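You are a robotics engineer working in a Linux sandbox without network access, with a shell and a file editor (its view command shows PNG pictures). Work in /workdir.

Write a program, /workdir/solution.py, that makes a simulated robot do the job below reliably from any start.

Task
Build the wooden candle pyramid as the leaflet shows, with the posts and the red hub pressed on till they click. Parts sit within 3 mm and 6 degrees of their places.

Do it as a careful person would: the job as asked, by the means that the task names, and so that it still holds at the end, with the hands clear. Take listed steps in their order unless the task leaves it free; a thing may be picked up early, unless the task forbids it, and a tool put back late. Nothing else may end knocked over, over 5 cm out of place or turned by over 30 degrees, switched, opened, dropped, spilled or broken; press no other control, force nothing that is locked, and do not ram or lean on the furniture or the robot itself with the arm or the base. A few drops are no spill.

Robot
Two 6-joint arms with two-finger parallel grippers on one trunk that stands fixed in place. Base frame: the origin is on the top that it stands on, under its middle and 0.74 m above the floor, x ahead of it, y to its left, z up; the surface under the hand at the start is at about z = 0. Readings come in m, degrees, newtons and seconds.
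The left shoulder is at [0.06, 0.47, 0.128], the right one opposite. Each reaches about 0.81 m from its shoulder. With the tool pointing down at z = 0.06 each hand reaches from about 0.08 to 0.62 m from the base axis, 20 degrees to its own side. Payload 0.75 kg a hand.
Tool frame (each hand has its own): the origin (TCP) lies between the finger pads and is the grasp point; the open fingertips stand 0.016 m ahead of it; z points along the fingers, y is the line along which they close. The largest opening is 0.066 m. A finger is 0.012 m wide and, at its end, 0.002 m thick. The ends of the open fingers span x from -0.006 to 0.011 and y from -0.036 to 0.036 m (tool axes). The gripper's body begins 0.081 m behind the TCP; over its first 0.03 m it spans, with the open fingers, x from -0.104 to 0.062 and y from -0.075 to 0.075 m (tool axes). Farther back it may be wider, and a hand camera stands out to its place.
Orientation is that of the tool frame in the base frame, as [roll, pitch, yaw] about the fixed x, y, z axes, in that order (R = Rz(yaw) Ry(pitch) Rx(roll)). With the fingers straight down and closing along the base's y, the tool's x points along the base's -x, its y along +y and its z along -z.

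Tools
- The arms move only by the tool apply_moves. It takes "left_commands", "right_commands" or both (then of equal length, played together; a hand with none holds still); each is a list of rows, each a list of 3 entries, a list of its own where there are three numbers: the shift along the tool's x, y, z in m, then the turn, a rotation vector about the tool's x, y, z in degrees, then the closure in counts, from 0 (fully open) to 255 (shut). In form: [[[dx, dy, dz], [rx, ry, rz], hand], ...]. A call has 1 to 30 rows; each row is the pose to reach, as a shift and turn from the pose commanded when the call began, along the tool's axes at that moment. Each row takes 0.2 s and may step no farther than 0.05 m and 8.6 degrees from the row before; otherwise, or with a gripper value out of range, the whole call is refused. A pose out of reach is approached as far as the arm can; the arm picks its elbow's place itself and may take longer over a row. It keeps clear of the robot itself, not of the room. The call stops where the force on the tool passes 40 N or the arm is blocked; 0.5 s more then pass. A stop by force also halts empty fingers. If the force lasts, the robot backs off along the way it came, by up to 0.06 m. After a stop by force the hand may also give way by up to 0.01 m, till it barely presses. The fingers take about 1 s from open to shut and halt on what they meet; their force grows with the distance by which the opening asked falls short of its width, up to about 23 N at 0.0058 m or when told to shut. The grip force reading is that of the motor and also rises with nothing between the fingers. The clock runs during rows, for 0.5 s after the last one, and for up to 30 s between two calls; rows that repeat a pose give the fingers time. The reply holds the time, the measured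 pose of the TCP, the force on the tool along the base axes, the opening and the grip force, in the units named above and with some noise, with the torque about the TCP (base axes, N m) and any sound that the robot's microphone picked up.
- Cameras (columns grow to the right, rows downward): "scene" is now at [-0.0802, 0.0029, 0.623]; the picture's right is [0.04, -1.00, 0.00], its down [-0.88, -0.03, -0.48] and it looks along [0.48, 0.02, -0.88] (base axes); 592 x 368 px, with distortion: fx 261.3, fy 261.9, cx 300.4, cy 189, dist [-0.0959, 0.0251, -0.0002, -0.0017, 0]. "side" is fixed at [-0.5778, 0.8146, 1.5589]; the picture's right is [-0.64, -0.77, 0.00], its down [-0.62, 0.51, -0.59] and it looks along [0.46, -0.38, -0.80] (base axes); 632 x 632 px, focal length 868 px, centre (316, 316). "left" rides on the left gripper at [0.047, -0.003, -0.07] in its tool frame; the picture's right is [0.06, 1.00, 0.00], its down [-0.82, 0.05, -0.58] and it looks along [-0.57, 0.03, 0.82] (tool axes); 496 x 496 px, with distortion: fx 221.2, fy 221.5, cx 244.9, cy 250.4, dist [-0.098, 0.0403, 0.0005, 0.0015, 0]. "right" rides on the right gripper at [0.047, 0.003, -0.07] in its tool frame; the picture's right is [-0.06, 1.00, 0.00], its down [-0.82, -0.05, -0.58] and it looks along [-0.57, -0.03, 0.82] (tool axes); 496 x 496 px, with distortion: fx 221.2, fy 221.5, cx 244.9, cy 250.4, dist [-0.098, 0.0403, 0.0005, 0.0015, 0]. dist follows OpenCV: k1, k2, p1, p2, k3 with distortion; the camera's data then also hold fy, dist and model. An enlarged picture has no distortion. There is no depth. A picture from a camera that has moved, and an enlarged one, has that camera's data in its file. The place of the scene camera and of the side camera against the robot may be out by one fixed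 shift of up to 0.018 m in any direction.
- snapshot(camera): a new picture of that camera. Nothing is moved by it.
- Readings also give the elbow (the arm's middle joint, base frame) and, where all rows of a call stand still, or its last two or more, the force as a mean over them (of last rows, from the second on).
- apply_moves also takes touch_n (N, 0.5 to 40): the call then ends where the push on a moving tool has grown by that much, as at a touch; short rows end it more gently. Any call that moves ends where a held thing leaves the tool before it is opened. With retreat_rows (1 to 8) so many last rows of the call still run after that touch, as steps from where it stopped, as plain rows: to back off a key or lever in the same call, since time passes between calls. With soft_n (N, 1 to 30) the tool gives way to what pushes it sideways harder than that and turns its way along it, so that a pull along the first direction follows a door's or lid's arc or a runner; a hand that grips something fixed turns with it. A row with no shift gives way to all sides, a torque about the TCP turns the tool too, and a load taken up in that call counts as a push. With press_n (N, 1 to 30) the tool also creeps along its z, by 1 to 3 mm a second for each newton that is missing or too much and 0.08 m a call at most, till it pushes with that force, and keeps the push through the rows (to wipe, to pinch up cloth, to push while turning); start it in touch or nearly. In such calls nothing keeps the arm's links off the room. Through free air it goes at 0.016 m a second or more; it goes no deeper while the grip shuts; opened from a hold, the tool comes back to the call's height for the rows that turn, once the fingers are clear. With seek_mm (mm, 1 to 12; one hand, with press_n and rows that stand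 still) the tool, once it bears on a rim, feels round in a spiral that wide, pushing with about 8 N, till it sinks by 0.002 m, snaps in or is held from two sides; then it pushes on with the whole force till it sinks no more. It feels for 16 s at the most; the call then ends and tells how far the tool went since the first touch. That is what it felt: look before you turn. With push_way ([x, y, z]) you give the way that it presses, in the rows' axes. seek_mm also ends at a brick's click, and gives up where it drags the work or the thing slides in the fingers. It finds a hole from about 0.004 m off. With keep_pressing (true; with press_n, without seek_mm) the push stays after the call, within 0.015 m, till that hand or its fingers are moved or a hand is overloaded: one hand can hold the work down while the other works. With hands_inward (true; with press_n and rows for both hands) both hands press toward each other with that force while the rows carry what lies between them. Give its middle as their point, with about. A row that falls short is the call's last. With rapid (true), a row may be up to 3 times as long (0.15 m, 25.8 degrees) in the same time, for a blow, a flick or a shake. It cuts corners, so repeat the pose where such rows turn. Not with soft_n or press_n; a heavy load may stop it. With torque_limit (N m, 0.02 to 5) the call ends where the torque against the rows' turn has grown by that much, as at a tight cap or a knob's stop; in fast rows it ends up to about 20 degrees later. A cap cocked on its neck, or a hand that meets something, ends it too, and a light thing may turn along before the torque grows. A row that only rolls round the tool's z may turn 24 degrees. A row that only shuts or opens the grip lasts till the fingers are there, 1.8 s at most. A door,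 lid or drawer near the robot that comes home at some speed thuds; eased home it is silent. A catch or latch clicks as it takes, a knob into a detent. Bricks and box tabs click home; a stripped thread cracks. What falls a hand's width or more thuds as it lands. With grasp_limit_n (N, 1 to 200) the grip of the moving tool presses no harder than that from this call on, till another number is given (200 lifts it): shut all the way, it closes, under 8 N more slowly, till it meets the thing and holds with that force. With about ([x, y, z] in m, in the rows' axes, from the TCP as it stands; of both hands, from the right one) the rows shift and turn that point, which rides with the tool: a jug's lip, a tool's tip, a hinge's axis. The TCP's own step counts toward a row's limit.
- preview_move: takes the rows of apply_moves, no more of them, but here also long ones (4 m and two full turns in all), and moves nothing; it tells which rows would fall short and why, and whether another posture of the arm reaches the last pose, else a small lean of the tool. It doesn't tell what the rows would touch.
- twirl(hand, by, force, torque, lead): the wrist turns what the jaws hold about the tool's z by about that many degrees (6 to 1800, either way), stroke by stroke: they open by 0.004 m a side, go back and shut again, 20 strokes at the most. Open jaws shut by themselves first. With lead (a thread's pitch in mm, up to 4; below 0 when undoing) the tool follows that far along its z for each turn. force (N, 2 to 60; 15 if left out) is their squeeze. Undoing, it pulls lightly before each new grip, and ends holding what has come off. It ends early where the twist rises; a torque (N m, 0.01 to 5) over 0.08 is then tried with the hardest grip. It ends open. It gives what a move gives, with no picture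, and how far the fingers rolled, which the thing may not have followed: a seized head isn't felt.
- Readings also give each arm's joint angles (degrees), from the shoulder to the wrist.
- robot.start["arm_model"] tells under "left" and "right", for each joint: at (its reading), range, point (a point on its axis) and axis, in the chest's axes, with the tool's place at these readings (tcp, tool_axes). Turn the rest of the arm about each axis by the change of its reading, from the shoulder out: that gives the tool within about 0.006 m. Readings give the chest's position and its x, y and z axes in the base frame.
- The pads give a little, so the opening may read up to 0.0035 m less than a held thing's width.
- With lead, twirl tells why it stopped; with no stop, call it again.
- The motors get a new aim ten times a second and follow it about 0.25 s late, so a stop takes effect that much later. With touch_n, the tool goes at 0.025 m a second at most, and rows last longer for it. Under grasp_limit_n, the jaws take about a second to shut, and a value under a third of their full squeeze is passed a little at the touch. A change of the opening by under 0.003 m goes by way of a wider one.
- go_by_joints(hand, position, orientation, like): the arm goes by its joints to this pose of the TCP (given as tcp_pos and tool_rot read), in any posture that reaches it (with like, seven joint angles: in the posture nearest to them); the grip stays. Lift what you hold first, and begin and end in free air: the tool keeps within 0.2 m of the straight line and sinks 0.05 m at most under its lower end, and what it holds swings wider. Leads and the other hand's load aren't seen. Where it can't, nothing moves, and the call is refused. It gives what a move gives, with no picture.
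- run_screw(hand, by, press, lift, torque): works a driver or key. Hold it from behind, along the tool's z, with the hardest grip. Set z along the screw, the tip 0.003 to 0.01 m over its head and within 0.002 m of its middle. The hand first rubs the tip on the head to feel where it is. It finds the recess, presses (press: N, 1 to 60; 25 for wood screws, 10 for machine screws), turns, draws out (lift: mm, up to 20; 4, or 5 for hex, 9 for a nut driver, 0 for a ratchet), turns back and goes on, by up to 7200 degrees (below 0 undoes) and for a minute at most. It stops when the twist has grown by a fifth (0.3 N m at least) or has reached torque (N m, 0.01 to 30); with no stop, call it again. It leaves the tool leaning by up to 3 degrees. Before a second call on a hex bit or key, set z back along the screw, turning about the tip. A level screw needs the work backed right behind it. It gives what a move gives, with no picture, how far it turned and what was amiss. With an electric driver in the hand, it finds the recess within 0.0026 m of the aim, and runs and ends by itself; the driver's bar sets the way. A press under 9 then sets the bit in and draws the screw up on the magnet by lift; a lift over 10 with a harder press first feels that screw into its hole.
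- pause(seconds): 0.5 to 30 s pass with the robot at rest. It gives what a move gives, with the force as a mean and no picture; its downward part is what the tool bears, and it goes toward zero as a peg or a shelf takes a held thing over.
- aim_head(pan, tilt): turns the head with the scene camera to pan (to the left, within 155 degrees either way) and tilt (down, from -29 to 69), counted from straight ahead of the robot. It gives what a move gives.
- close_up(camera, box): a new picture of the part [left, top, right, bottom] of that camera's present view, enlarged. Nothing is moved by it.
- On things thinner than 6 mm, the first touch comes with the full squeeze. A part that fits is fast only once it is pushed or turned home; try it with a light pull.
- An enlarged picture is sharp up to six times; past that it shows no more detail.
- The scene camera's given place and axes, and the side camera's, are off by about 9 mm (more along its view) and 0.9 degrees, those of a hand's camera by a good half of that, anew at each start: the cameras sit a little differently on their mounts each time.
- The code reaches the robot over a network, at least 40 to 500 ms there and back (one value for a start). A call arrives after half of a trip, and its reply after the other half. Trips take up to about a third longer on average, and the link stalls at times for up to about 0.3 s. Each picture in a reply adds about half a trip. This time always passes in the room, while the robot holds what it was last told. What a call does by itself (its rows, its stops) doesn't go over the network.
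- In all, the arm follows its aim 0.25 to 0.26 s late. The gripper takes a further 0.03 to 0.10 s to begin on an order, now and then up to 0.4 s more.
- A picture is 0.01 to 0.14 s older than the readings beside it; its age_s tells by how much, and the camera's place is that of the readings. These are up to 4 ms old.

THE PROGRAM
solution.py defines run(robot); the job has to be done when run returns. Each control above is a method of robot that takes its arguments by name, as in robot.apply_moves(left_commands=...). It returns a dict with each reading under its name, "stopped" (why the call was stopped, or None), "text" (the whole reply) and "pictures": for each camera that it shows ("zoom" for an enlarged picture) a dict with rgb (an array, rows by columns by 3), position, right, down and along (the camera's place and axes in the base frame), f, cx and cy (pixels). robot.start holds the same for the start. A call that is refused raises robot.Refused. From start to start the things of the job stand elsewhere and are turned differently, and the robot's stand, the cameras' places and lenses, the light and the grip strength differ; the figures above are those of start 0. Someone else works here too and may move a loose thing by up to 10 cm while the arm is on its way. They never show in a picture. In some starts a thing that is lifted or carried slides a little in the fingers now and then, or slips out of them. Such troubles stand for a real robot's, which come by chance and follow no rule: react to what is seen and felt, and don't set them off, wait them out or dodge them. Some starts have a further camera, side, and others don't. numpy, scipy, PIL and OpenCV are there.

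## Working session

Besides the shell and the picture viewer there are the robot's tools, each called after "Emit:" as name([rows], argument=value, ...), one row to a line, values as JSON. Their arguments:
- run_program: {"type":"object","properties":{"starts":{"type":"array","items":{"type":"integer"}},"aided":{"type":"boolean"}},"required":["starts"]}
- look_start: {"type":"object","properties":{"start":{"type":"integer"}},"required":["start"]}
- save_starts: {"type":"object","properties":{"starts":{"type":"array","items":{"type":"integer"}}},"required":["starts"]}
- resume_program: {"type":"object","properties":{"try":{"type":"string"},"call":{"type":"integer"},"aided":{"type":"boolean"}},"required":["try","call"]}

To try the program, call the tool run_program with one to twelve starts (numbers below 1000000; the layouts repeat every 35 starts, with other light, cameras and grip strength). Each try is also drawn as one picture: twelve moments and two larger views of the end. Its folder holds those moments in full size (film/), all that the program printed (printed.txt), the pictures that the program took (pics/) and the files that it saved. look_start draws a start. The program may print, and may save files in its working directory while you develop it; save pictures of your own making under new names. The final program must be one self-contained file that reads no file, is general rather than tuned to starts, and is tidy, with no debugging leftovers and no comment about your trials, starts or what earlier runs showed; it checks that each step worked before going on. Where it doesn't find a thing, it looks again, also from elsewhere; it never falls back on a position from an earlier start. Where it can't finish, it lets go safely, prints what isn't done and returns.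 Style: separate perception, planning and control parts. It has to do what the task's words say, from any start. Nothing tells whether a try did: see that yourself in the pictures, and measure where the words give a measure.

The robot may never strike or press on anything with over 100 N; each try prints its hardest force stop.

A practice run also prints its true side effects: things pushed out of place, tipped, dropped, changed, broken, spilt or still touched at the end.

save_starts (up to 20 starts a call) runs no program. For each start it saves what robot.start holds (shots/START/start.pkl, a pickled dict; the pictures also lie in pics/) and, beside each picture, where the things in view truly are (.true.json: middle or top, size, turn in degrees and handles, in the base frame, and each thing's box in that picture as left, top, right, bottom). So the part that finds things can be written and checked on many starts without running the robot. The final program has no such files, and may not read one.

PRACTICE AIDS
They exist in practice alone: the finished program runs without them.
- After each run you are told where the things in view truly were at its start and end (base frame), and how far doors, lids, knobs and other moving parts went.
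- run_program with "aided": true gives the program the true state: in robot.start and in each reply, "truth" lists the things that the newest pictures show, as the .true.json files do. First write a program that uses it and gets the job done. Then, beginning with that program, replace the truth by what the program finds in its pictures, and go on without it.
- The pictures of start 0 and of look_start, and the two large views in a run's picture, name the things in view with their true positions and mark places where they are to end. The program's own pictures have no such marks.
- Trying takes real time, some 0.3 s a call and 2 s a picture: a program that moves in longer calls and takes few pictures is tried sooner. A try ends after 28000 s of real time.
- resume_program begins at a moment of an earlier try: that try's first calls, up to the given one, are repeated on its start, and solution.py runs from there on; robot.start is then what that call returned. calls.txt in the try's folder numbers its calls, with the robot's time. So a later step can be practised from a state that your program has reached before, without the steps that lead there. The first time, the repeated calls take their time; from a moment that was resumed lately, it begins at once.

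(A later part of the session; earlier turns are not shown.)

```bash
cd /workdir; cat src/j_space.py src/k_plan.py
```

```text
# ======================================================================================
# Planning: free space, and routes through it
# ======================================================================================

TOOL = 6
# The robot itself keeps its hands this far off the feet of its arms.
FOOT, FOOT_MARGIN = Solid().turned([(0, 0), (85, 0), (85, 60), (0, 60)], GRIPPER), 24


def bunches(link, points, margins, size=16):
    """Splits a link's points into equal groups of neighbours. A row is: x, y, z, the room to keep, the link."""
    groups, done = [np.c_[points, np.broadcast_to(margins, len(points)), np.full(len(points), link)]], []
    while groups:
        group = groups.pop()
        if len(group) <= size:
            done.append(np.resize(group, (size, 5)))
        else:
            group = group[np.argsort(group[:, np.ptp(group[:, :3], axis=0).argmax()])]
            groups += np.split(group, [size * -(-len(group) // (2 * size))])
    return np.array(done)


@functools.lru_cache(32)
def arm_bunches(gap):
    tips, whole = make_fingers(gap, False).cloud(4), make_fingers(gap).cloud(9)
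    hand = np.vstack([tips, whole[whole[:, 2] < -30.5], PALM.cloud(10)])
    links = [solid.cloud(22) for solid in LINKS]
    links[1] = links[1][links[1][:, 2] > 45]
    return np.vstack([bunches(TOOL, hand, np.interp(hand[:, 2], (-90, -30, 10), (7, 4, 1))),
                      *(bunches(link, links[link], 12) for link in range(1, len(links)))])


def clears_table(tool, gap):
    """Whether the hand, at this pose, stays above the table."""
    rows = arm_bunches(round(gap)).reshape(-1, 5)
    return (rows[:, :3] @ tool[2, :3] + tool[2, 3] - rows[:, 3])[rows[:, 4] == TOOL].min() > 0


class Space:
    """What one arm must keep clear of, with its fingers at a gap and perhaps a load in them.

    Its taboos are the tool poses at which something went wrong before."""

    def __init__(self, kinematics, shapes, gap, load=None, leeway=0, taboos=()):
        self.kinematics, self.taboos = kinematics, np.reshape(taboos, (-1, 4, 4))
        rows = arm_bunches(round(gap)) if load is None else np.vstack([arm_bunches(round(gap)), bunches(TOOL, load, 1)])
        self.points, self.margins, self.links = rows[..., :3], rows[..., 3] - leeway, rows[:, 0, 4].astype(int)
        self.bare = (self.links == TOOL) & (np.arange(len(rows)) < len(arm_bunches(round(gap))))
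        self.middles = (self.points.min(1) + self.points.max(1)) / 2
        self.radii = (np.linalg.norm(self.points - self.middles[:, None], axis=2) + self.margins).max(1)
        self.shapes = [(solid, inverse(frame)) for solid, frame in shapes]
        self.balls = np.array([(*carry(frame, solid.bounds()[0]), solid.bounds()[1]) for solid, frame in shapes])

    def rooms(self, postures, enough):
        """The least spare room of the arm in each posture; below 0 it does not fit."""
        frames = np.stack(self.kinematics.frames(postures), 1)
        places = frames[:, self.links, :3]
        middles = (places[..., :3] @ self.middles[..., None])[..., 0] + places[..., 3]
        least = np.where(((postures < JOINT_RANGE[:, 0]) | (postures > JOINT_RANGE[:, 1])).any(1), -np.inf, enough)

        def narrow(distance, posture, bunch):
            close = distance(middles[posture, bunch, None], posture)[:, 0] - self.radii[bunch] < least[posture]
            posture, bunch = posture[close], bunch[close]
            if len(posture):
                place = places[posture, bunch]
                points = self.points[bunch] @ place[..., :3].transpose(0, 2, 1) + place[:, None, :, 3]
                np.minimum.at(least, posture, (distance(points, posture) - self.margins[bunch]).min(1))

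        narrow(lambda points, _: points[..., 2], *np.nonzero(middles[..., 2] - self.radii < enough))
        apart = cdist(middles.reshape(-1, 3), self.balls[:, :3]).reshape(*middles.shape[:2], -1)
        near = apart - self.balls[:, 3] - self.radii[:, None] < enough
        for index in np.flatnonzero(near.any((0, 1))):
            solid, inward = self.shapes[index]
            narrow(lambda points, _: solid.distance(carry(inward, points)), *np.nonzero(near[..., index]))
        foot = self.kinematics.shoulder * (1, 1, 0)
        narrow(lambda points, _: FOOT.distance(points - foot) - FOOT_MARGIN,
               *np.nonzero(self.bare & (np.linalg.norm(middles - foot, axis=2) < 200)))
        for link, solid in enumerate(LINKS[:3]):
            own = frames[:, link]
            narrow(lambda points, posture: solid.distance((points - own[posture, None, :3, 3]) @ own[posture, :3, :3]),
                   *np.nonzero(np.tile(self.links == TOOL, (len(postures), 1))))
        return least

    def dislike(self, tool):
        """How near this pose is to the taboos."""
        apart = (self.taboos - tool)[:, :3] * (2, 2, 2, 0.04)
        return float(np.exp(-(apart ** 2).sum((1, 2))).sum()) if len(apart) else 0.0

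    def room(self, joints, enough=25.0):
        return float(self.rooms(np.array([joints]), enough)[0])

    def room_at(self, *tools, enough=25.0):
        """The least room at these tool poses."""
        postures = [self.kinematics.solve(tool) for tool in tools]
        return -np.inf if any(joints is None for joints in postures) else self.rooms(np.array(postures), enough).min()

    def room_along(self, tool, *ways, enough=25.0):
        """The least room at this pose and on straight ways from it."""
        room = self.room_at(tool, enough=enough)
        tools = [moved(tool, way * share) for way in ways for share in np.linspace(0, 1, int(norm(way) / 12) + 2)[1:]]
        return room if room < 0 else self.room_at(*tools, enough=room)

    def route(self, start, goal, margin, grace=0):
        """Postures from start to goal, joined by straight lines of the joints; None if there are none.

        The margin is less near an end that has less room, and begins to grow at the distance `grace` from it."""
        ends = np.array([start, goal])
        places, spare = self.kinematics.forward(ends)[:, :3, 3], self.rooms(ends, 8.0) - 1

        def clear(postures):
            away = (cdist(self.kinematics.forward(postures)[:, :3, 3], places) - grace).clip(0)
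            need = (spare + 0.1 * away).min(1).clip(None, margin)
            return self.rooms(postures, need.max()) >= need

        def joins(first, second):
            postures = np.linspace(first, second, int(joint_travel(second - first) / 12) + 5)[1:-1]
            return clear(postures[::5]).all() and clear(postures).all()

        if joins(start, goal):
            return [goal]
        vias = np.array(self.detours(start, goal) + self.detours(goal, start))
        nodes = np.vstack([ends, vias[clear(vias)]])
        lengths, checked = cdist(nodes * JOINT_LEVERS, nodes * JOINT_LEVERS) + 120, set()
        lengths[0, 1] = lengths[1, 0] = 0
        for _ in range(600):
            following, path = dijkstra(lengths, indices=1, return_predecessors=True)[1], [0]
            while path[-1] > 1 or len(path) == 1:
                path.append(following[path[-1]])
            if path[-1] < 0:
                break
            for leg in sorted(set(zip(path, path[1:])) - checked):
                if not joins(*nodes[list(leg)]):
                    lengths[leg] = lengths[leg[::-1]] = 0
                    break
                checked.add(leg)
            else:
                return list(nodes[path[1:]])
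        return self.route(start, goal, margin, grace + 50) if grace < 100 else None

    def detours(self, joints, other):
        """Postures above and beside this one, and high ones on the way to the other."""
        tool = self.kinematics.forward(joints)
        ways = [Z * up + heading(joints[0] + turn) * aside for up, aside in ((10, 35), (60, 50), (130, 80))
                for turn in range(0, 360, 60)] + [Z * 40, Z * 90, Z * 160, -50 * tool[:3, 2], -110 * tool[:3, 2]]
        vias = [self.kinematics.solve(moved(tool, way)) for way in ways]
        for lean, bend in ((0, 70), (-12, 85), (10, 45), (-10, 55)):
            vias += [np.array([joints[0], lean, bend, 0, 70, twist]) for twist in (joints[5], other[5])]
        return [via for via in vias if via is not None]


def joint_travel(change):
    """Roughly how far the gripper's points move for this change of the joints."""
    return norm(change * JOINT_LEVERS)


# ======================================================================================
# Planning: which hand takes which part where, and by which grip
# ======================================================================================

class Grip:
    """The tool's frame in a part's, and the opening with which to take it. A spare grip only serves to move it."""

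    def __init__(self, cost, frame, gap, spare=False):
        self.cost, self.frame, self.gap, self.spare = cost, frame, gap, spare


def nip(frame, yaw, pitch, beyond=0.0):
    """The tool on a straight part, with the fingertips this far beyond the frame's origin."""
    return frame @ pose(aimed(yaw, pitch)) @ shift(-2, 0, beyond - FINGER_TIP)


def round_grips(z, depth, gap, best, fallen_z, beyond):
    """Grips on a turned part at the height z, with the TCP short of its axis by depth; and flat ones for a fallen part."""
    grips = [Grip(abs(pitch - best) / 12, pose(aimed(0, pitch), Z * z) @ shift(-1, 0, -depth), gap, pitch < 0)
             for pitch in (10, 20, 30, 40, -15, -30)]
    return grips + [Grip(3, nip(shift(z=fallen_z), 0, side * pitch, beyond - (90 - pitch) / 15), gap, True)
                    for pitch in (90, 75, 60, 52, 45) for side in (1, -1)]


def crossbar_grips():
    grips = [Grip(abs(pitch - 20) / 12 + abs(x) / 15, nip(shift(x, 0, 5), 180, pitch), 40, abs(x) > 30 or pitch < 0)
             for x in (0, -30, 30, -60, 60, -78, 78) for pitch in (-30, -15, 5, 20, 35)]
    return grips + [Grip(3 + abs(x) / 15, nip(pose(rot(X * -90), (x, 0, 6)), yaw, pitch), 28, True)
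                    for x in (0, -40, 40) for yaw in (0, 180) for pitch in (-20, 0, 25)]


def vane_grips():
    grips = [Grip(abs(pitch - 22) / 12, nip(shift(1, 0, 3.5), 180, pitch), 22) for pitch in (10, 20, 30, 40)]
    for yaw, pitch in itertools.product((0, 180), (10, 25, -10, 40, -30)):
        for roll in range(0, 360, 15):
            stem = pose(rot(X * roll), (14, 0, 5.1))
            grips.append(Grip(1 + abs(wrap(roll, 90)) / 30, nip(stem, yaw, pitch, 3 + abs(wrap(roll, 90)) / 20), 24, True))
        for roll in (0, 180):
            blade = pose(rot(X * (BLADE_TWIST + roll)), (54, 0, 5))
            grips.append(Grip(4, nip(blade, yaw, pitch, 3.5), 48, True))
    peg = pose(rot(X * 180), (0, 0, -6))
    return grips + [Grip(3, nip(peg, yaw, pitch, 2), 18, True) for yaw in (90, -90) for pitch in (22, -22, 32, -32)]


class Landing:
    """A way to set a part down: the attitude in which it is let go, and the rest into which it settles."""

    def __init__(self, kind, rest, attitude):
        self.kind, self.rest, self.attitude = kind, rest, kind.landed(attitude)

    @functools.lru_cache(4096)
    def suits(self, grip):
        tools = [self.attitude @ turn @ grip.frame for turn in HANDLING[self.kind].spins]
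        return any(tool[2, 2] < FLATTEST and clears_table(tool, grip.gap) for tool in tools)


class Handling:
    """How a kind is held and fitted.

    parting: the opening that lets it go; rim: its height over the seat where it meets it;
    aim: how closely it has to be lined up; tips: for a rest, an attitude from which it tips into that."""

    def __init__(self, kind, grips, parting, rim, aim, tips=(), clicks=False):
        self.parting, self.rim, self.aim, self.clicks = parting, rim, aim, clicks
        self.spins = [spin(angle) for angle in range(0, 360, kind.period if kind.period >= 180 else 15)]
        seen = [carry(inverse(grip.frame), kind.cloud) for grip in grips]
        self.grips = [grip for grip, points in zip(grips, seen)
                      if PALM.distance(points).min() > 10 and make_fingers(grip.gap).distance(points).min() > 0]
        self.usual = [grip for grip in self.grips if not grip.spare]
        self.landings = [Landing(kind, *way) for way in sorted([*enumerate(kind.rests), *tips], key=FIRST)]


HANDLING = {
    TURNTABLE: Handling(TURNTABLE, round_grips(50, 4, 40, 28, 50, 12), 40, 12, 0.9, [(0, lying(0, 28))]),
    SNOWMAN: Handling(SNOWMAN, round_grips(15, 9, 38, 28, 19.5, 9), 36, 7.8, 0.9),
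    POST: Handling(POST, round_grips(52, 4, 36, 20, 56, 8), 34, 11.5, 0.8, clicks=True),
    CANDLE: Handling(CANDLE, round_grips(38, 6, 32, 22, 40, 5), 30, 10, 0.9),
    CROSSBAR: Handling(CROSSBAR, crossbar_grips(), 38, 16, 0.7, [(0, lying(0, 0, 50))]),
    HUB: Handling(HUB, round_grips(26, 10, 34, 20, 28, 8), 32, 12, 0.8, [(0, lying(0, 28))], clicks=True),
    VANE: Handling(VANE, vane_grips(), 17, 12, 0.6, [(0, lying(0, 4, -50)), (1, lying(0, -4, -108))]),
}
STAND_OFF, LIFT, FLATTEST = 45, 35, -0.45
Move = collections.namedtuple('Move', 'cost hand part grip hold spot')


def strain(joints):
    """How awkward a posture is: near the end of the reach or of a joint's range, or twisted."""
    if joints is None or joints[2] < 30 or joints[4] < 16 or (np.abs(joints[[3, 5]]) > 158).any():
        return np.inf
    short = np.array([48 - joints[2], joints[2] - 140, 38 - joints[4], joints[4] - 105, abs(joints[5]) - 135]).clip(0)
    return float(abs(joints[3]) / 60 + abs(joints[5]) / 90 + short @ (0.15, 0.1, 0.12, 0.1, 0.1))


class Reach:
    """The best way for a hand to hold a part by one grip in one of several frames.

    Its floor is known at once; its cost, which counts the room round the hand, is worked out on demand."""

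    def __init__(self, space, frames, grip, rise=LIFT):
        self.space, self.grip, self.rise, self.frame = space, grip, rise, None
        tools = [(frame @ grip.frame, frame) for frame in frames if frame[2] @ grip.frame[:, 2] < FLATTEST]
        self.options = sorted(((strain(space.kinematics.solve(tool)) + 3 * space.dislike(tool), frame)
                               for tool, frame in tools), key=FIRST)
        self.floor = self.options[0][0] if self.options else np.inf

    def cost(self):
        best = np.inf
        for floor, frame in self.options:
            if floor >= best - 0.3:
                break
            tool = frame @ self.grip.frame
            ways = (-STAND_OFF * tool[:3, 2], Z * self.rise)
            cost = max(floor, *(strain(self.space.kinematics.solve(moved(tool, way))) - 1 for way in ways))
            room = self.space.room_along(tool, *ways, enough=8.0) if cost < best else -1
            cost += (8 - room) / 3 if room >= 0 else np.inf
            if cost < best and -np.inf < self.space.room_at(moved(tool, ways[0] + Z * 50), enough=0.0) < 0:
                cost += 4
            if cost < best:
                best, self.frame = cost, frame
        return best

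    def hold(self, part):
        """The tool's frame in the part's."""
        return inverse(part.world()) @ self.frame @ self.grip.frame


def cheapest(choices, count=1, limit=np.inf):
    """The best few of the choices (extra cost, reaches, anything), each with its whole cost first."""
    best = []
    for floor, extra, reaches, about in sorted(((extra + sum(reach.floor for reach in reaches), extra, reaches, about)
                                                for extra, reaches, about in choices), key=FIRST):
        bar = best[-1][0] if len(best) == count else limit
        if floor >= bar:
            break
        for reach in reaches:
            floor += reach.cost - reach.floor if floor < bar else 0
        if floor < bar:
            best = sorted(best + [(floor, reaches, about)], key=FIRST)[:count]
    return best


class Planner:
    REGRIP = 7

    def __init__(self, scene):
        self.scene, self.hands = scene, list(scene.hands.values())
        self.taboos, self.leeway = {hand: [] for hand in self.hands}, 0

    def space(self, hand, gap, *without, leeway=0):
        """The free space of the bare hand, with the other hand taken to be out of the way."""
        shapes = self.scene.shapes(hand.load, *self.hands, *without)
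        return Space(hand.kinematics, shapes, gap, None, self.leeway + leeway, self.taboos[hand])

    def roadway(self, hand):
        """The free space of the hand as it is now, load and all."""
        load = carry(hand.load.frame, hand.load.kind.cloud) if hand.load else None
        return Space(hand.kinematics, self.scene.shapes(hand.load, hand), hand.gap, load)

    def at_rest(self, space, kind, frame, grip):
        return Reach(space, [frame @ turn for turn in HANDLING[kind].spins], grip)

    def at_seat(self, space, seat, grip):
        return Reach(space, [seat.world() @ turn for turn in HANDLING[seat.kind].spins], grip, rim_height(seat.kind) + 25)

    def picks(self, kind):
        """For each hand, loose part and grip: the grip's cost and the reach."""
        for hand, part in itertools.product(self.hands, self.scene.loose(kind)):
            spaces = {gap: self.space(hand, gap, part) for gap in {grip.gap for grip in HANDLING[kind].grips}}
            frame = part.world()
            for grip in HANDLING[kind].grips:
                yield grip.cost, [self.at_rest(spaces[grip.gap], kind, frame, grip)], (hand, part)

    def fittings(self, kind):
        """For each hand, free seat and grip: the grip's cost and the reach."""
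        for hand in self.hands:
            space = self.space(hand, HANDLING[kind].parting)
            for seat, grip in itertools.product(self.scene.free(kind), HANDLING[kind].usual):
                yield grip.cost, [self.at_seat(space, seat, grip)], (hand, seat)

    def next_move(self, kind):
        """The best move of a loose part: straight to a seat, or to a spot from where it gets there."""
        picks, fittings = list(self.picks(kind)), list(self.fittings(kind))
        direct = [(extra, pick + fitting, (hand, part))
                  for (extra, pick, (hand, part)), (_, fitting, (other, _)) in itertools.product(picks, fittings)
                  if hand is other and pick[0].grip is fitting[0].grip]
        moves = [Move(cost, hand, part, pick.grip, pick.hold(part), None) for cost, (pick, _), (hand, part) in cheapest(direct)]
        if moves and moves[0].cost < self.REGRIP + 6:
            return moves[0]
        rests = {part: kind.leans(part.world()).argmin() for part in self.scene.loose(kind)}
        for landing in HANDLING[kind].landings:
            able = [pick for pick in picks if landing.rest <= rests[pick[2][1]] and landing.suits(pick[1][0].grip)]
            firsts = [(cost, pick.grip, hand, (part, pick)) for cost, (pick,), (hand, part) in self.best_of_each(able)]
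            moves += [Move(cost, hand, part, pick.grip, pick.hold(part), put.frame) for cost, (put, _), (hand, (part, pick))
                      in cheapest(self.handovers(landing, firsts, fittings), limit=moves[0].cost if moves else np.inf)]
            if moves:
                return min(moves, key=FIRST)
        return None

    def best_of_each(self, choices):
        return [best for hand in self.hands for best in cheapest([choice for choice in choices if choice[2][0] is hand], 2)]

    def onward(self, landing, fittings):
        """The grips by which a part gets on after this landing: into its seat, or else into a better rest."""
        if landing.rest == 0:
            return [(cost, fitting.grip, hand, None) for cost, (fitting,), (hand, _) in self.best_of_each(fittings)]
        handling = HANDLING[landing.kind]
        lies = next(other for other in handling.landings if other.rest == landing.rest)
        grips = [grip for better in handling.landings if better.rest < landing.rest
                 for grip in sorted(handling.grips, key=lambda grip: grip.cost) if lies.suits(grip) and better.suits(grip)]
        return [(grip.cost, grip, hand, None) for hand in self.hands for grip in grips[:4]]

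    def handovers(self, landing, firsts, fittings):
        """The choices of landing a part by one of the first grips, and taking it anew by one that brings it on."""
        kind, lasts = landing.kind, self.onward(landing, fittings) if firsts else []
        spaces = {(hand, grip): self.space(hand, grip.gap) for _, grip, hand, _ in firsts + lasts}
        settled = kind.landed(kind.rests[landing.rest])
        for spot in self.spots(landing) if lasts else ():
            puts, takes = ([(cost, self.at_rest(spaces[hand, grip], kind, spot @ frame, grip), (hand, about))
                            for cost, grip, hand, about in ends] for ends, frame in ((firsts, landing.attitude), (lasts, settled)))
            for (first, put, about), (last, take, _) in itertools.product(puts, takes):
                yield self.REGRIP + first + last, [put, take], about

    def held_grip(self, hand, seated):
        """The grip by which the hand really holds its load, with the opening that lets it go in a seat or on the table."""
        return Grip(0, inverse(hand.load.frame), HANDLING[hand.load.kind].parting if seated else hand.gap + 14)

    def seat_for(self, hand):
        """A seat that the load can be brought to as it is held, and its frame there; else None."""
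        kind, grip = hand.load.kind, self.held_grip(hand, True)
        space = self.space(hand, grip.gap, leeway=2)
        choices = [(0, [self.at_seat(space, seat, grip)], seat) for seat in self.scene.free(kind) if is_steady(kind, grip)]
        return next(((seat, reach.frame) for _, (reach,), seat in cheapest(choices)), None)

    def spot_for(self, hand, planned=None):
        """A frame on the table in which to set the load down as it is held; else None."""
        kind, grip = hand.load.kind, self.held_grip(hand, False)
        space = self.space(hand, grip.gap, leeway=2)

        def options():
            if planned is not None:
                yield [(0, [self.at_rest(space, kind, planned, grip)], None)]
            landings = [landing for landing in HANDLING[kind].landings if landing.suits(grip)]
            for landing in landings:
                yield self.handovers(landing, [(0, grip, hand, None)], list(self.fittings(kind)))
            for landing in landings + [Landing(kind, None, pose(aimed(0, 10)) @ hand.load.frame)]:
                yield [(0, [self.at_rest(space, kind, spot @ landing.attitude, grip)], None) for spot in self.spots(landing)]

        return next((reaches[0].frame for choices in options() for _, reaches, _ in cheapest(choices)), None)

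    def supplier(self, kind):
        """The hand that is to fit the next parts to the rotor: the one nearest to them, if it reaches."""
        seat = self.scene.free(kind)[0]
        axis = seat.parent.world()[:3, 3]

        def cost(hand):
            facing = shift(*axis) @ spin(bearing(hand.kinematics.shoulder - axis) - yaw_of(seat.frame)) @ seat.frame
            tool = moved(facing, Z * 40) @ HANDLING[kind].usual[-2].frame
            away = sum(norm(hand.kinematics.shoulder - part.world()[:3, 3]) for part in self.scene.loose(kind))
            return strain(hand.kinematics.solve(tool)) > 3, away

        return min(self.hands, key=cost)

    def swing(self, hand, tool, kind):
        """How much nearer a swing of the rotor can bring a free seat to its supplier, and the poses of that swing."""
        best = (0, [])
        if not self.scene.free(kind):
            return best
        rotor = self.scene.one(TURNTABLE)
        axis, space = shift(*rotor.world()[:3, 3]), self.space(hand, HANDLING[kind].parting, *self.scene.family(rotor))
        facing = bearing(self.supplier(kind).kinematics.shoulder - axis[:3, 3])
        bearings = np.array([bearing(seat.world()[:3, 3] - axis[:3, 3]) - facing for seat in self.scene.free(kind)])
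        for step in (-5, 5):
            tools = []
            for angle in range(step, 25 * step, step):
                tools.append(axis @ spin(angle) @ inverse(axis) @ tool)
                ends = (tools[-1], tools[-1] @ shift(z=-STAND_OFF))
                awkward = max(strain(hand.kinematics.solve(end)) for end in ends)
                if awkward > 3.5 or space.room_at(*ends) < 3:
                    break
                before, after = (max(np.abs(wrap(bearings + turn)).min(), 20) for turn in (0, angle - 2.4 * step))
                best = max(best, (before - after - 8 * awkward, tools[:]), key=FIRST)
        return best

    def cranking(self, kind):
        """The best move that only turns the rotor, by a part already fitted to it."""
        moves = []
        for hand, seat in itertools.product(self.hands, self.scene.seats):
            if seat.kind is kind and seat.part and seat.parent is not self.scene.one(BASE):
                space = self.space(hand, HANDLING[kind].parting, seat.part)
                grips = [Grip(grip.cost, grip.frame, HANDLING[kind].parting) for grip in HANDLING[kind].usual]
                for cost, (reach,), _ in cheapest([(grip.cost, [self.at_seat(space, seat, grip)], None) for grip in grips]):
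                    gain = self.swing(hand, reach.frame @ reach.grip.frame, kind)[0]
                    moves += [Move(cost - gain / 10, hand, seat.part, reach.grip, reach.hold(seat.part), None)] * int(gain > 0)
        return min(moves, key=FIRST, default=None)

    def outlook(self, hand, point, turn):
        """A pose well above everything from which the hand's camera sees the point, turned off the arm's heading."""
        yaw, space = bearing(point - hand.kinematics.shoulder) + turn, self.roadway(hand)
        for height, back, pitch in itertools.product((195, 250), (110, 160, 210), (15, 30) if turn else (35, 15)):
            tool = pose(aimed(yaw, pitch), point * (1, 1, 0) - heading(yaw) * back + Z * height)
            if strain(hand.kinematics.solve(tool)) < 3 and space.room_at(tool) >= 25:
                return tool
        return None

    def spots(self, landing):
        """Frames on the bare table over which a part may be landed, in the reach of both hands or of either."""
        kind, (low, high) = landing.kind, self.scene.table
        wide = np.linalg.norm(carry(landing.attitude, kind.cloud)[:, :2], axis=1).max()
        places = np.pad(grid(*(np.arange(low[k] + 110, high[k] - 110, 45) for k in (0, 1))), ((0, 0), (0, 1)))
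        absent = self.hands + [hand.load for hand in self.hands]
        room = np.min([solid.distance(carry(inverse(frame), places + Z * 10)) for solid, frame in self.scene.shapes(*absent)], 0)
        places = places[np.argsort(-np.minimum(room, wide + 50) + np.abs(places - (270, 0, 0)) @ (0.1, 0.04, 0))]
        zones = (cdist(places, [hand.kinematics.shoulder for hand in self.hands]) < 590) @ (1, 2)
        places = np.vstack([places[zones == zone][:count] for zone, count in ((3, 24), (1, 8), (2, 8))])
        yaws = range(0, 360, 30) if tilt_of(landing.attitude) > 1 else range(0, 180, 30) if kind is CROSSBAR else [0]
        spots = (shift(*place) @ spin(yaw) for place in places for yaw in yaws)
        return [spot for spot in spots if self.scene.clearance(kind, spot @ landing.attitude, *absent) > 22]


def rim_height(kind):
    """The height over its seat where a part first meets the pyramid."""
    return SHAFT_TOP + WASHER_TOP - PLATE_TOP - POST_SHOULDER if kind is CROSSBAR else HANDLING[kind].rim


def is_steady(kind, grip):
    """Whether this grip is near enough to one that is meant for fitting the part."""
    handling = HANDLING[kind]
    steps = [difference(turn @ usual.frame, grip.frame) for usual in handling.usual for turn in handling.spins]
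    return abs(grip.frame[2, 1]) < 0.14 and any(norm(step[:3]) < 20 and norm(step[3:]) < 25 for step in steps)


def squarings(kind, hold):
    """The rolls by which a part may square itself between the closing fingers."""
    askew = wrap(bearing(hold[1:3, 1]), 90)
    if kind is not VANE or abs(hold[0, 1]) > 0.5 or abs(askew) < 8:
        return [np.eye(4)]
    return [shift(z=5.1) @ pose(rot(X * roll)) @ shift(z=-5.1) for roll in (0, askew, askew - 90 * np.sign(askew))]


def slides(load):
    """The larger changes of a part that has slid between the fingers; `load` is its frame in the tool's."""
    pinch = shift(z=FINGER_TIP / 2)
    steps = [pose(rot(Y * angle)) for angle in (12, -12, 25, -25, 40, -40)] + [shift(*way) for way in (8 * X, -8 * X, 8 * Z)]
    return [inverse(load) @ pinch @ step @ inverse(pinch) @ load for step in steps]
```

```bash
cd /workdir; cat src/h_survey.py dev/trace.py
```

```text
# ======================================================================================
# Perception: finding things whose places are not known
# ======================================================================================

def stencil(kind, frame):
    """Points on the thing as the camera would see it, their materials, a ring round it, and its heart."""
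    middle, radius = kind.solid.bounds()
    middle, span = carry(frame, middle), np.linspace(-1.15, 1.15, 39) * radius
    rays = unit(middle + grid(span, span, [0]) @ turn_between(Z, middle).T)
    far, material = (layer.reshape(39, 39) for layer in cast_all([(kind.solid, frame)], rays)[:2])
    gap, nearest = ndimage.distance_transform_edt(~np.isfinite(far), return_indices=True)
    points = rays.reshape(39, 39, 3) * far[tuple(nearest)][..., None]
    low = carry(inverse(frame), points)[..., 2] < 100
    depth = ndimage.distance_transform_edt(low & (material == kind.colour))
    heart = points.reshape(-1, 3)[(depth - np.linalg.norm(points - middle, axis=2) / radius).argmax()]
    inside, ring = low & (gap == 0), low & (gap > 1) & (gap < 2.3)
    thin = inside.sum() // 70 + 1
    return points[inside][::thin], material[inside][::thin], points[ring][::ring.sum() // 50 + 1], heart


class Search:
    """Matches the things' colours with those parts of a view that nothing known explains."""

    LEAST = 0.5

    def __init__(self, view, eye, others):
        self.view, self.eye = view, eye
        self.stride = max(1, round(3 * view.focal / eye[2, 3] * -eye[2, 2]))
        self.looks = view.looks[:, ::self.stride, ::self.stride]
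        self.rays = view.rays(grid(*(np.arange(count) * self.stride for count in self.looks.shape[1:]))[:, ::-1])
        self.taken = np.zeros(self.looks.shape, bool)
        self.taken[:] = (self.rays @ eye[2, :3] > -0.2).reshape(self.looks.shape[1:])
        for solid, frame in others:
            self.explain(solid, frame)

    def explain(self, solid, frame):
        material = cast_all([(solid, frame)], self.rays)[1].reshape(self.looks.shape[1:])
        for stuff in set(np.unique(material)) - {TABLE}:
            layers = slice(None) if stuff in (GRIPPER, BROWN, PAPER) else stuff
            self.taken[layers] |= cv2.dilate(np.uint8(material == stuff), np.ones((5, 5))) > 0

    def sample(self, layers, material, points):
        pixels = self.view.project(points)
        column, row = np.moveaxis(np.rint(pixels / self.stride).astype(int), -1, 0)
        return layers[material, row.clip(0, layers.shape[1] - 1), column.clip(0, layers.shape[2] - 1)]

    def slide(self, rays, point):
        """The level shifts, in the camera's frame, that bring the point onto each ray."""
        up = self.eye[2, :3]
        return rays * ((point @ up) / (rays @ up))[:, None] - point

    def placings(self, kind, rest):
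        """Frames in this rest and every heading near each patch of the thing's colour, with the rays to that patch."""
        step, below = int(kind.solid.bounds()[1] / 100) + 1, inverse(self.eye)[:3, 3]
        seeds = np.zeros(self.looks.shape[1:], bool)
        seeds[::step, ::step] = True
        seeds = self.rays[(seeds & (self.looks[kind.colour] > 0.6) & ~self.taken[kind.colour]).ravel()]
        spots = carry(self.eye, below + self.slide(seeds, below))[:, :2]
        cells = np.unique(spots // max(0.35 * self.eye[2, 3], 60), axis=0, return_inverse=True)[1].ravel()
        for cell, yaw in itertools.product(np.unique(cells), kind.yaws(rest)):
            frame = spin(yaw) @ rest
            middle = carry(frame, kind.solid.bounds()[0])[:2]
            yield shift(*(spots[cells == cell].mean(0) - middle)) @ frame, seeds[cells == cell]

    def matches(self, kind, placings):
        """The frames at which the colours agree, each with its points in the camera's frame; the best first."""
        fresh = self.looks * ~self.taken
        shown = np.maximum(np.maximum(fresh, fresh[kind.colour]), np.float32(0.45) * self.taken.any(0))
        radius, inward, found = kind.solid.bounds()[1], inverse(self.eye), []
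        for frame, seeds in placings:
            inside, material, ring, heart = stencil(kind, inward @ frame)
            shifts = np.zeros((1, 3)) if seeds is None else self.slide(seeds, heart)
            scores = self.sample(shown, material, inside + shifts[:, None]).mean(1)
            shifts, scores = shifts[scores > self.LEAST], scores[scores > self.LEAST]
            scores = scores - self.sample(fresh, kind.colour, ring + shifts[:, None]).mean(1)
            while len(scores) and scores.max() > self.LEAST:
                best = shifts[scores.argmax()]
                found.append((scores.max(), moved(frame, self.eye[:3, :3] @ best), inside + best))
                scores = np.where(np.linalg.norm(shifts - best, axis=1) > 0.7 * radius, scores, 0)
        return [match[1:] for match in sorted(found, key=FIRST, reverse=True)]

    def candidates(self, kind, rests, seats):
        """For each likely place, the rival frames of the thing there. Its rests take turns in proposing places."""
        middle, radius = kind.solid.bounds()
        marks = middle + radius * np.array([0 * Z, Z, X * (kind.period >= 180)])
        lists = [self.matches(kind, self.placings(kind, rest)) for rest in rests]
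        lists[0][:0] = self.matches(kind, [(seat, None) for seat in seats])
        tried = []

        def is_new(frame):
            return all(np.abs(carry(frame - other, marks)).max() > 15 for other in tried)

        for frame, inside in filter(None, itertools.chain(*itertools.zip_longest(*lists))):
            free = self.sample(self.looks[kind.colour, None] * ~self.taken[kind.colour], 0, inside).mean() > 0.25
            if free and is_new(frame):
                tried.append(frame)
                rivals = [next((other for other, _ in matches if norm(carry(other - frame, middle)) < 0.6 * radius), frame)
                          for matches in lists]
                rivals = list(filter(is_new, rivals))
                tried += rivals
                yield [frame] + rivals


class Survey:
    """Finds the table and everything on it."""

    ON_TABLE = (300, 300, 0.1, 0.05, 0.05, 8)
    ASKEW = (300, 300, 2, 5, 5, 10)

    def __init__(self, rig, scene, eyes):
        self.rig, self.belief, self.scene, self.eyes = rig, rig.belief, scene, eyes

    def overview(self, camera):
        return self.eyes.take(camera, [0, 0, *map(int, camera.size)])

    def map_table(self, view):
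        """Takes the table's edges from its green top, and tells walls from a neighbouring table."""
        eye = self.rig.head.world()
        green = ndimage.binary_opening(cv2.GaussianBlur(view.looks[TABLE], (0, 0), 1) > 0.6, iterations=2)
        labels = ndimage.label(green)[0]
        rays = view.rays(np.argwhere(labels == np.bincount(labels[green]).argmax())[:, ::-1]) @ eye[:3, :3].T
        points = eye[:3, 3] - rays * eye[2, 3] / rays[:, 2:]
        low, high = points.min(0), points.max(0)
        walled = []
        for turn in (0, 90, 180, 270):
            beyond = (low + high) / 2 + heading(turn) * ((high - low) / 2 + 50)
            beyond = carry(inverse(eye), beyond + np.outer(range(-100, 300, 10), abs(heading(turn + 90))))
            walled.append(turn != 180 and view.like(WOOD, view.project(beyond)).mean() < 0.4)
        self.scene.table, self.scene.room = (low, high), [(make_room(low, high, walled), np.eye(4))]

    def tiles(self, camera):
        """Enlarged pictures that together cover the camera's view."""
        for corner in grid((0.3, 0, 0.6), (0.15, 0.4)):
            yield self.eyes.take(camera, [int(side) for side in np.r_[corner, corner + 0.4] * np.tile(camera.size, 2)])

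    def search(self, camera, view):
        """Looks for all lost things in this view; when few are left, also for fallen ones."""
        fallen = len(self.scene.lost()) < 6
        search = Search(view, camera.world(), self.eyes.others(camera))
        for kind in dict.fromkeys(thing.kind for thing in self.scene.lost()):
            wanted = [thing for thing in self.scene.lost() if thing.kind is kind]
            rests = kind.rests if fallen else kind.rests[:1]
            seats = [rack.world() @ seat for rack in self.scene.all(RACK) for seat in RACK_SEATS if kind is VANE]
            seats += [seat.world() for seat in self.scene.free(kind) if seat.parent in self.scene.pyramid()]
            search.eye, misses = camera.world(), 0
            for rivals in search.candidates(kind, rests, seats):
                if self.confirm(camera, wanted[0], [self.borne(camera, kind, frame) for frame in rivals]):
                    for member in self.scene.family(wanted.pop(0)):
                        search.explain(member.kind.solid, inverse(camera.world()) @ member.world())
                else:
                    misses += 1
                if not wanted or misses > 1 + len(rests) + len(wanted):
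                    break

    def borne(self, camera, kind, frame):
        """The frame, moved up the line of sight if the thing would be sunk in one that it may lie on."""
        if kind not in (LEAFLET, BASE, RACK) and kind.lowest(frame) < 2:
            floors = [thing for thing in self.scene.loose() if thing.kind in (BASE, RACK)]
            floors += [thing for thing in self.scene.pyramid() if thing.kind is TURNTABLE]
            sight = camera.world()[:3, 3] - carry(frame, kind.solid.bounds()[0])
            for height in (0, PLATE_TOP, RACK_TOP, WASHER_TOP + DISC_TOP):
                raised = moved(frame, sight * height / sight[2])
                sunk = [floor.kind.solid.distance(carry(inverse(floor.world()) @ raised, kind.cloud)) < -2 for floor in floors]
                if np.mean(np.any(sunk, axis=0)) < 0.2:
                    return raised
        return frame

    def suppose(self, camera, thing, frame):
        """Believes the thing to be on the line of sight to this frame, and at its height."""
        if thing.kind is BASE:
            frame = pose(rot(Z * yaw_of(thing.frame)), frame[:3, 3])
        standing = tilt_of(frame) < 1 and frame[2, 3] < 1 and thing.kind is not LEAFLET
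        thing.put(None, frame, self.ON_TABLE if standing else self.ASKEW)
        seen = self.belief.between(camera, thing)[0]
        ray = unit(inverse(seen)[:3, 3] - thing.kind.solid.bounds()[0])
        self.belief.learn(camera, thing, seen, np.pad((np.eye(3) - np.outer(ray, ray)) / 4 ** 2, (0, 3)))
        return thing

    def confirm(self, camera, thing, rivals):
        """Takes a closer look at a place, and keeps the best of the rival frames if its edges are there."""
        thing.slack = None
        view = self.eyes.frame(camera, [self.suppose(camera, thing, rivals[0])])
        self.scene.found.add(thing)
        if len(rivals) > 1:
            merits = [self.eyes.fit(camera, view, self.suppose(camera, thing, frame)).merit() for frame in rivals]
            self.suppose(camera, thing, rivals[np.argmax(merits)])
        turning = thing.kind in (BASE, TURNTABLE, HUB) and tilt_of(thing.frame) < 5
        if (self.eyes.measure_turning if turning else self.eyes.measure)(camera, view, thing):
            self.scene.settle(thing, (1, 1, 1, 1, 1, 2))
        else:
            self.scene.forget(thing)
        return thing in self.scene.found

    def sweep(self, camera, view):
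        """Searches the camera's whole view, then piece by piece; tells whether all is found."""
        for piece in itertools.chain([view], self.tiles(camera)):
            self.search(camera, piece)
            if not self.scene.lost():
                return True
        return False

    def presence(self, camera, view, thing):
        """How much the thing's place looks like the thing (0 to 1); a hidden place gets the benefit of the doubt."""
        points, materials = stencil(thing.kind, inverse(camera.world()) @ thing.world())[:2]
        shown = view.shows(points, self.eyes.others(camera, thing), 2)
        like = np.maximum(view.like(materials, view.project(points)), view.like(thing.kind.colour, view.project(points)))
        return like[shown].mean() if shown.mean() > 0.5 else 1.0

    def doubts(self, kind):
        """The things that seem to have left their places; of those that ride round, only the ones of this kind."""
        head = self.rig.head
        view = self.overview(head)
        things = self.scene.loose() + [thing for thing in self.scene.pyramid()[1:]
                                       if thing.kind is kind or not self.scene.rides(thing)]
        return [thing for thing in things if thing.kind is not LEAFLET and self.presence(head, view, thing) < 0.45]

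    def recheck(self, things):
        """Measures the base and these things with the head, and forgets those that are not there."""
        for thing in dict.fromkeys(self.scene.all(BASE) + things):
            if self.scene.known(thing) and not self.eyes.look(self.rig.head, thing):
                self.scene.forget(thing)


# ---------------------------------------------------------------- development tracing (not in the final file)
import os, time, traceback, pickle
np.set_printoptions(precision=2, suppress=True, linewidth=220)
LOG = open('log.txt', 'w'); T00 = time.time(); ST = dict(call=0, fit=0, t=0.0, truth=[]); CPU = collections.Counter()
def log(*a): print(f'[{ST["call"]}|{ST["t"]:.0f}]', *a, file=LOG, flush=True)
def patch(cls, name):
    def deco(f):
        old = getattr(cls, name)
        def new(self, *a, **k): return f(old, self, *a, **k)
        setattr(cls, name, new)
    return deco
def timed(cls, name):
    @patch(cls, name)
    def _(old, self, *a, **k):
        t = time.process_time()
        try: return old(self, *a, **k)
        finally: CPU[name] += time.process_time() - t
def pz(f): return f'{f[:3,3].round(1)} yaw {yaw_of(f):.0f} tilt {tilt_of(f):.1f}'
@patch(Rig, 'call')
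def _(old, self, name, **k):
    r = old(self, name, **k); ST['call'] += 1; ST['t'] = r.get('time', ST['t'])
    if r.get('truth'): ST['truth'] = r['truth']
    extra = [l for l in r['text'].split('\n') if l and not l.startswith(('left', 'right', 'time', 'chest', 'head')) and 'stops so far' not in l]
    if extra and name != 'close_up': log('  TEXT', extra, r.get('stopped'))
    return r
FITS = []
@patch(Eyes, 'fit')
def _(old, self, camera, view, body, change=np.eye(4)):
    prior = self.belief.between(camera, body)[0]; f = old(self, camera, view, body, change); FITS.append((f, difference(prior, f.frame))); return f
@patch(Eyes, 'measure')
def _(old, self, camera, view, body, *a):
    FITS.clear(); ok = old(self, camera, view, body, *a); ST['fit'] += 1
    f, d = max(FITS, key=lambda e: e[0].merit())
    log(f'  fit {ST["fit"]} {camera.name} {body.kind.name} {"ok" if ok else "FAIL"} sup', '/'.join(f'{e[0].support:.2f}' for e in FITS), f'n {f.count:.0f} sur {f.surprise:.1f}', d)
    os.makedirs('fits', exist_ok=True); im = view.rgb.copy()
    for p in Outline(view, body.kind.solid, f.frame, self.others(camera, body), count=400).pixels:
        cv2.circle(im, tuple(np.round(p * 16).astype(int)), 10, (0, 255, 255), -1, cv2.LINE_AA, 4)
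    cv2.putText(im, f'{body.kind.name} {f.support:.2f}', (4, 44), 0, 0.6, (255, 255, 0), 2)
    cv2.imwrite(f'fits/{ST["fit"]:03d}.jpg', im[:, :, ::-1], [1, 85])
    return ok
@patch(Eyes, 'measure_turning')
def _(old, self, camera, view, body):
    y = yaw_of(body.world()); ok = old(self, camera, view, body); log(f'  turned {body.kind.name} by {wrap(yaw_of(body.world()) - y):.1f}'); return ok
@patch(Eyes, 'find_mount')
def _(old, self, hand):
    ok = old(self, hand); log('mount', hand.name, ok, difference(np.eye(4), hand.camera.frame)); return ok
def state(hand): return f'F {hand.read("ft_force")} gap {hand.gap} q {hand.arm.joints.round(0)}'
@patch(Worker, 'travel')
def _(old, self, hand, joints, *a):
    sp = self.planner.roadway(hand); log(f'travel {hand.name} to', hand.kinematics.forward(joints)[:3, 3].round(), joints.round(), f'room {sp.room(hand.joints()):.1f} {sp.room(joints):.1f}')
    return old(self, hand, joints, *a)
@patch(Worker, 'pick')
def _(old, self, move):
    g = move.grip; log(f'===== PICK {move.part.kind.name} {move.hand.name} cost {move.cost:.1f} grip {HANDLING[move.part.kind].grips.index(g)} spare {g.spare} at', pz(move.part.world()), 'spot' if move.spot is not None else '')
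    old(self, move); log('  in hand', difference(move.hold, inverse(move.part.frame)), state(move.hand))
@patch(Worker, 'reach_for')
def _(old, self, move):
    old(self, move); log('  grasp miss', difference(move.part.world() @ move.hold, move.hand.world()), state(move.hand))
@patch(Worker, 'crank')
def _(old, self, move): log('===== CRANK', move.hand.name); old(self, move)
@patch(Worker, 'fit')
def _(old, self, hand, seat, frame): log('----- FIT', seat.kind.name, hand.name, pz(frame)); old(self, hand, seat, frame)
@patch(Worker, 'set_down')
def _(old, self, hand, frame): log('----- SET DOWN', hand.load.kind.name, pz(frame)); ST['seat'] = None; old(self, hand, frame)
@patch(Worker, 'line_up')
def _(old, self, hand, seat, offset, run_up):
    n = ST['call']; ST['seat'] = seat; old(self, hand, seat, offset, run_up); log(f'  lined up in {ST["call"] - n - 1}', self.miss(hand, seat, offset))
@patch(Hand, 'stroke')
def _(old, self, way, *a):
    old(self, way, *a)
    if self.load: log(f'  stroke {way[2]:.1f}', JOB.worker.miss(self, ST['seat']) if ST.get('seat') and ST['seat'].kind is self.load.kind else '', state(self))
@patch(Worker, 'look_back')
def _(old, self, hand, part):
    ST['seat'] = None; old(self, hand, part); seat = [s for s in self.scene.seats if s.part is part]
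    log('  LEFT', part.kind.name, 'seated ' + str(difference(seat[0].nearest(part.world()), part.world())) if seat else 'loose ' + pz(part.world()))
    near = [t for t in ST['truth'] if part.kind.name in t['name']]
    if near:
        t = min(near, key=lambda t: norm(np.array(t['centre']) * 1000 - carry(part.world(), part.kind.solid.bounds()[0]))); log('  TRUTH', np.array(t['centre']) * 1000, t['yaw'], t['tilt'], 'believed', pz(part.world()))
@patch(Planner, 'swing')
def _(old, self, *a):
    r = old(self, *a); log(f'  swing gain {r[0]:.0f} by {5 * len(r[1])}'); return r
@patch(Scene, 'forget')
def _(old, self, thing): log('  FORGET', thing.kind.name, pz(thing.world())); old(self, thing)
@patch(Survey, 'confirm')
def _(old, self, camera, thing, rivals):
    ok = old(self, camera, thing, rivals)
    if ok: log('  FOUND', thing.kind.name, pz(thing.world()))
    return ok
PRES = []
@patch(Survey, 'presence')
def _(old, self, camera, view, thing):
    p = old(self, camera, view, thing); PRES.append(f'{thing.kind.name[:3]} {p:.2f}'); return p
@patch(Survey, 'doubts')
def _(old, self, kind):
    PRES.clear(); r = old(self, kind); log('  presence', ', '.join(PRES), 'DOUBTS' if r else '', *[t.kind.name for t in r]); return r
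@patch(Setback, '__init__')
def _(old, self, *a): log('!!!!! SETBACK', *a); old(self, *a)
@patch(Job, 'prepare')
def _(old, self):
    old(self); log('prepared; lost', [t.kind.name for t in self.scene.lost()], 'offsets', *(h.arm.offsets for h in self.hands), 'table', self.scene.table)
    for t in ST['truth']:
        if 'base' in t['name']: log('  base error', self.scene.one(BASE).world()[:2, 3] - np.array(t['centre'][:2]) * 1000)
for c, n in ((Planner, 'next_move'), (Planner, 'spot_for'), (Planner, 'seat_for'), (Space, 'route'), (Eyes, 'measure'), (Eyes, 'measure_turning'), (Survey, 'search')): timed(c, n)
def run(robot):
    global JOB
    try:
        JOB = Job(robot); JOB.run()
    except Exception:
        log('CRASH', traceback.format_exc()); raise
    finally:
        log('END free', [s.kind.name for s in JOB.scene.free()], 'real', round(time.time() - T00), 'cpu', round(time.process_time()), {k: round(v) for k, v in CPU.items()})
```

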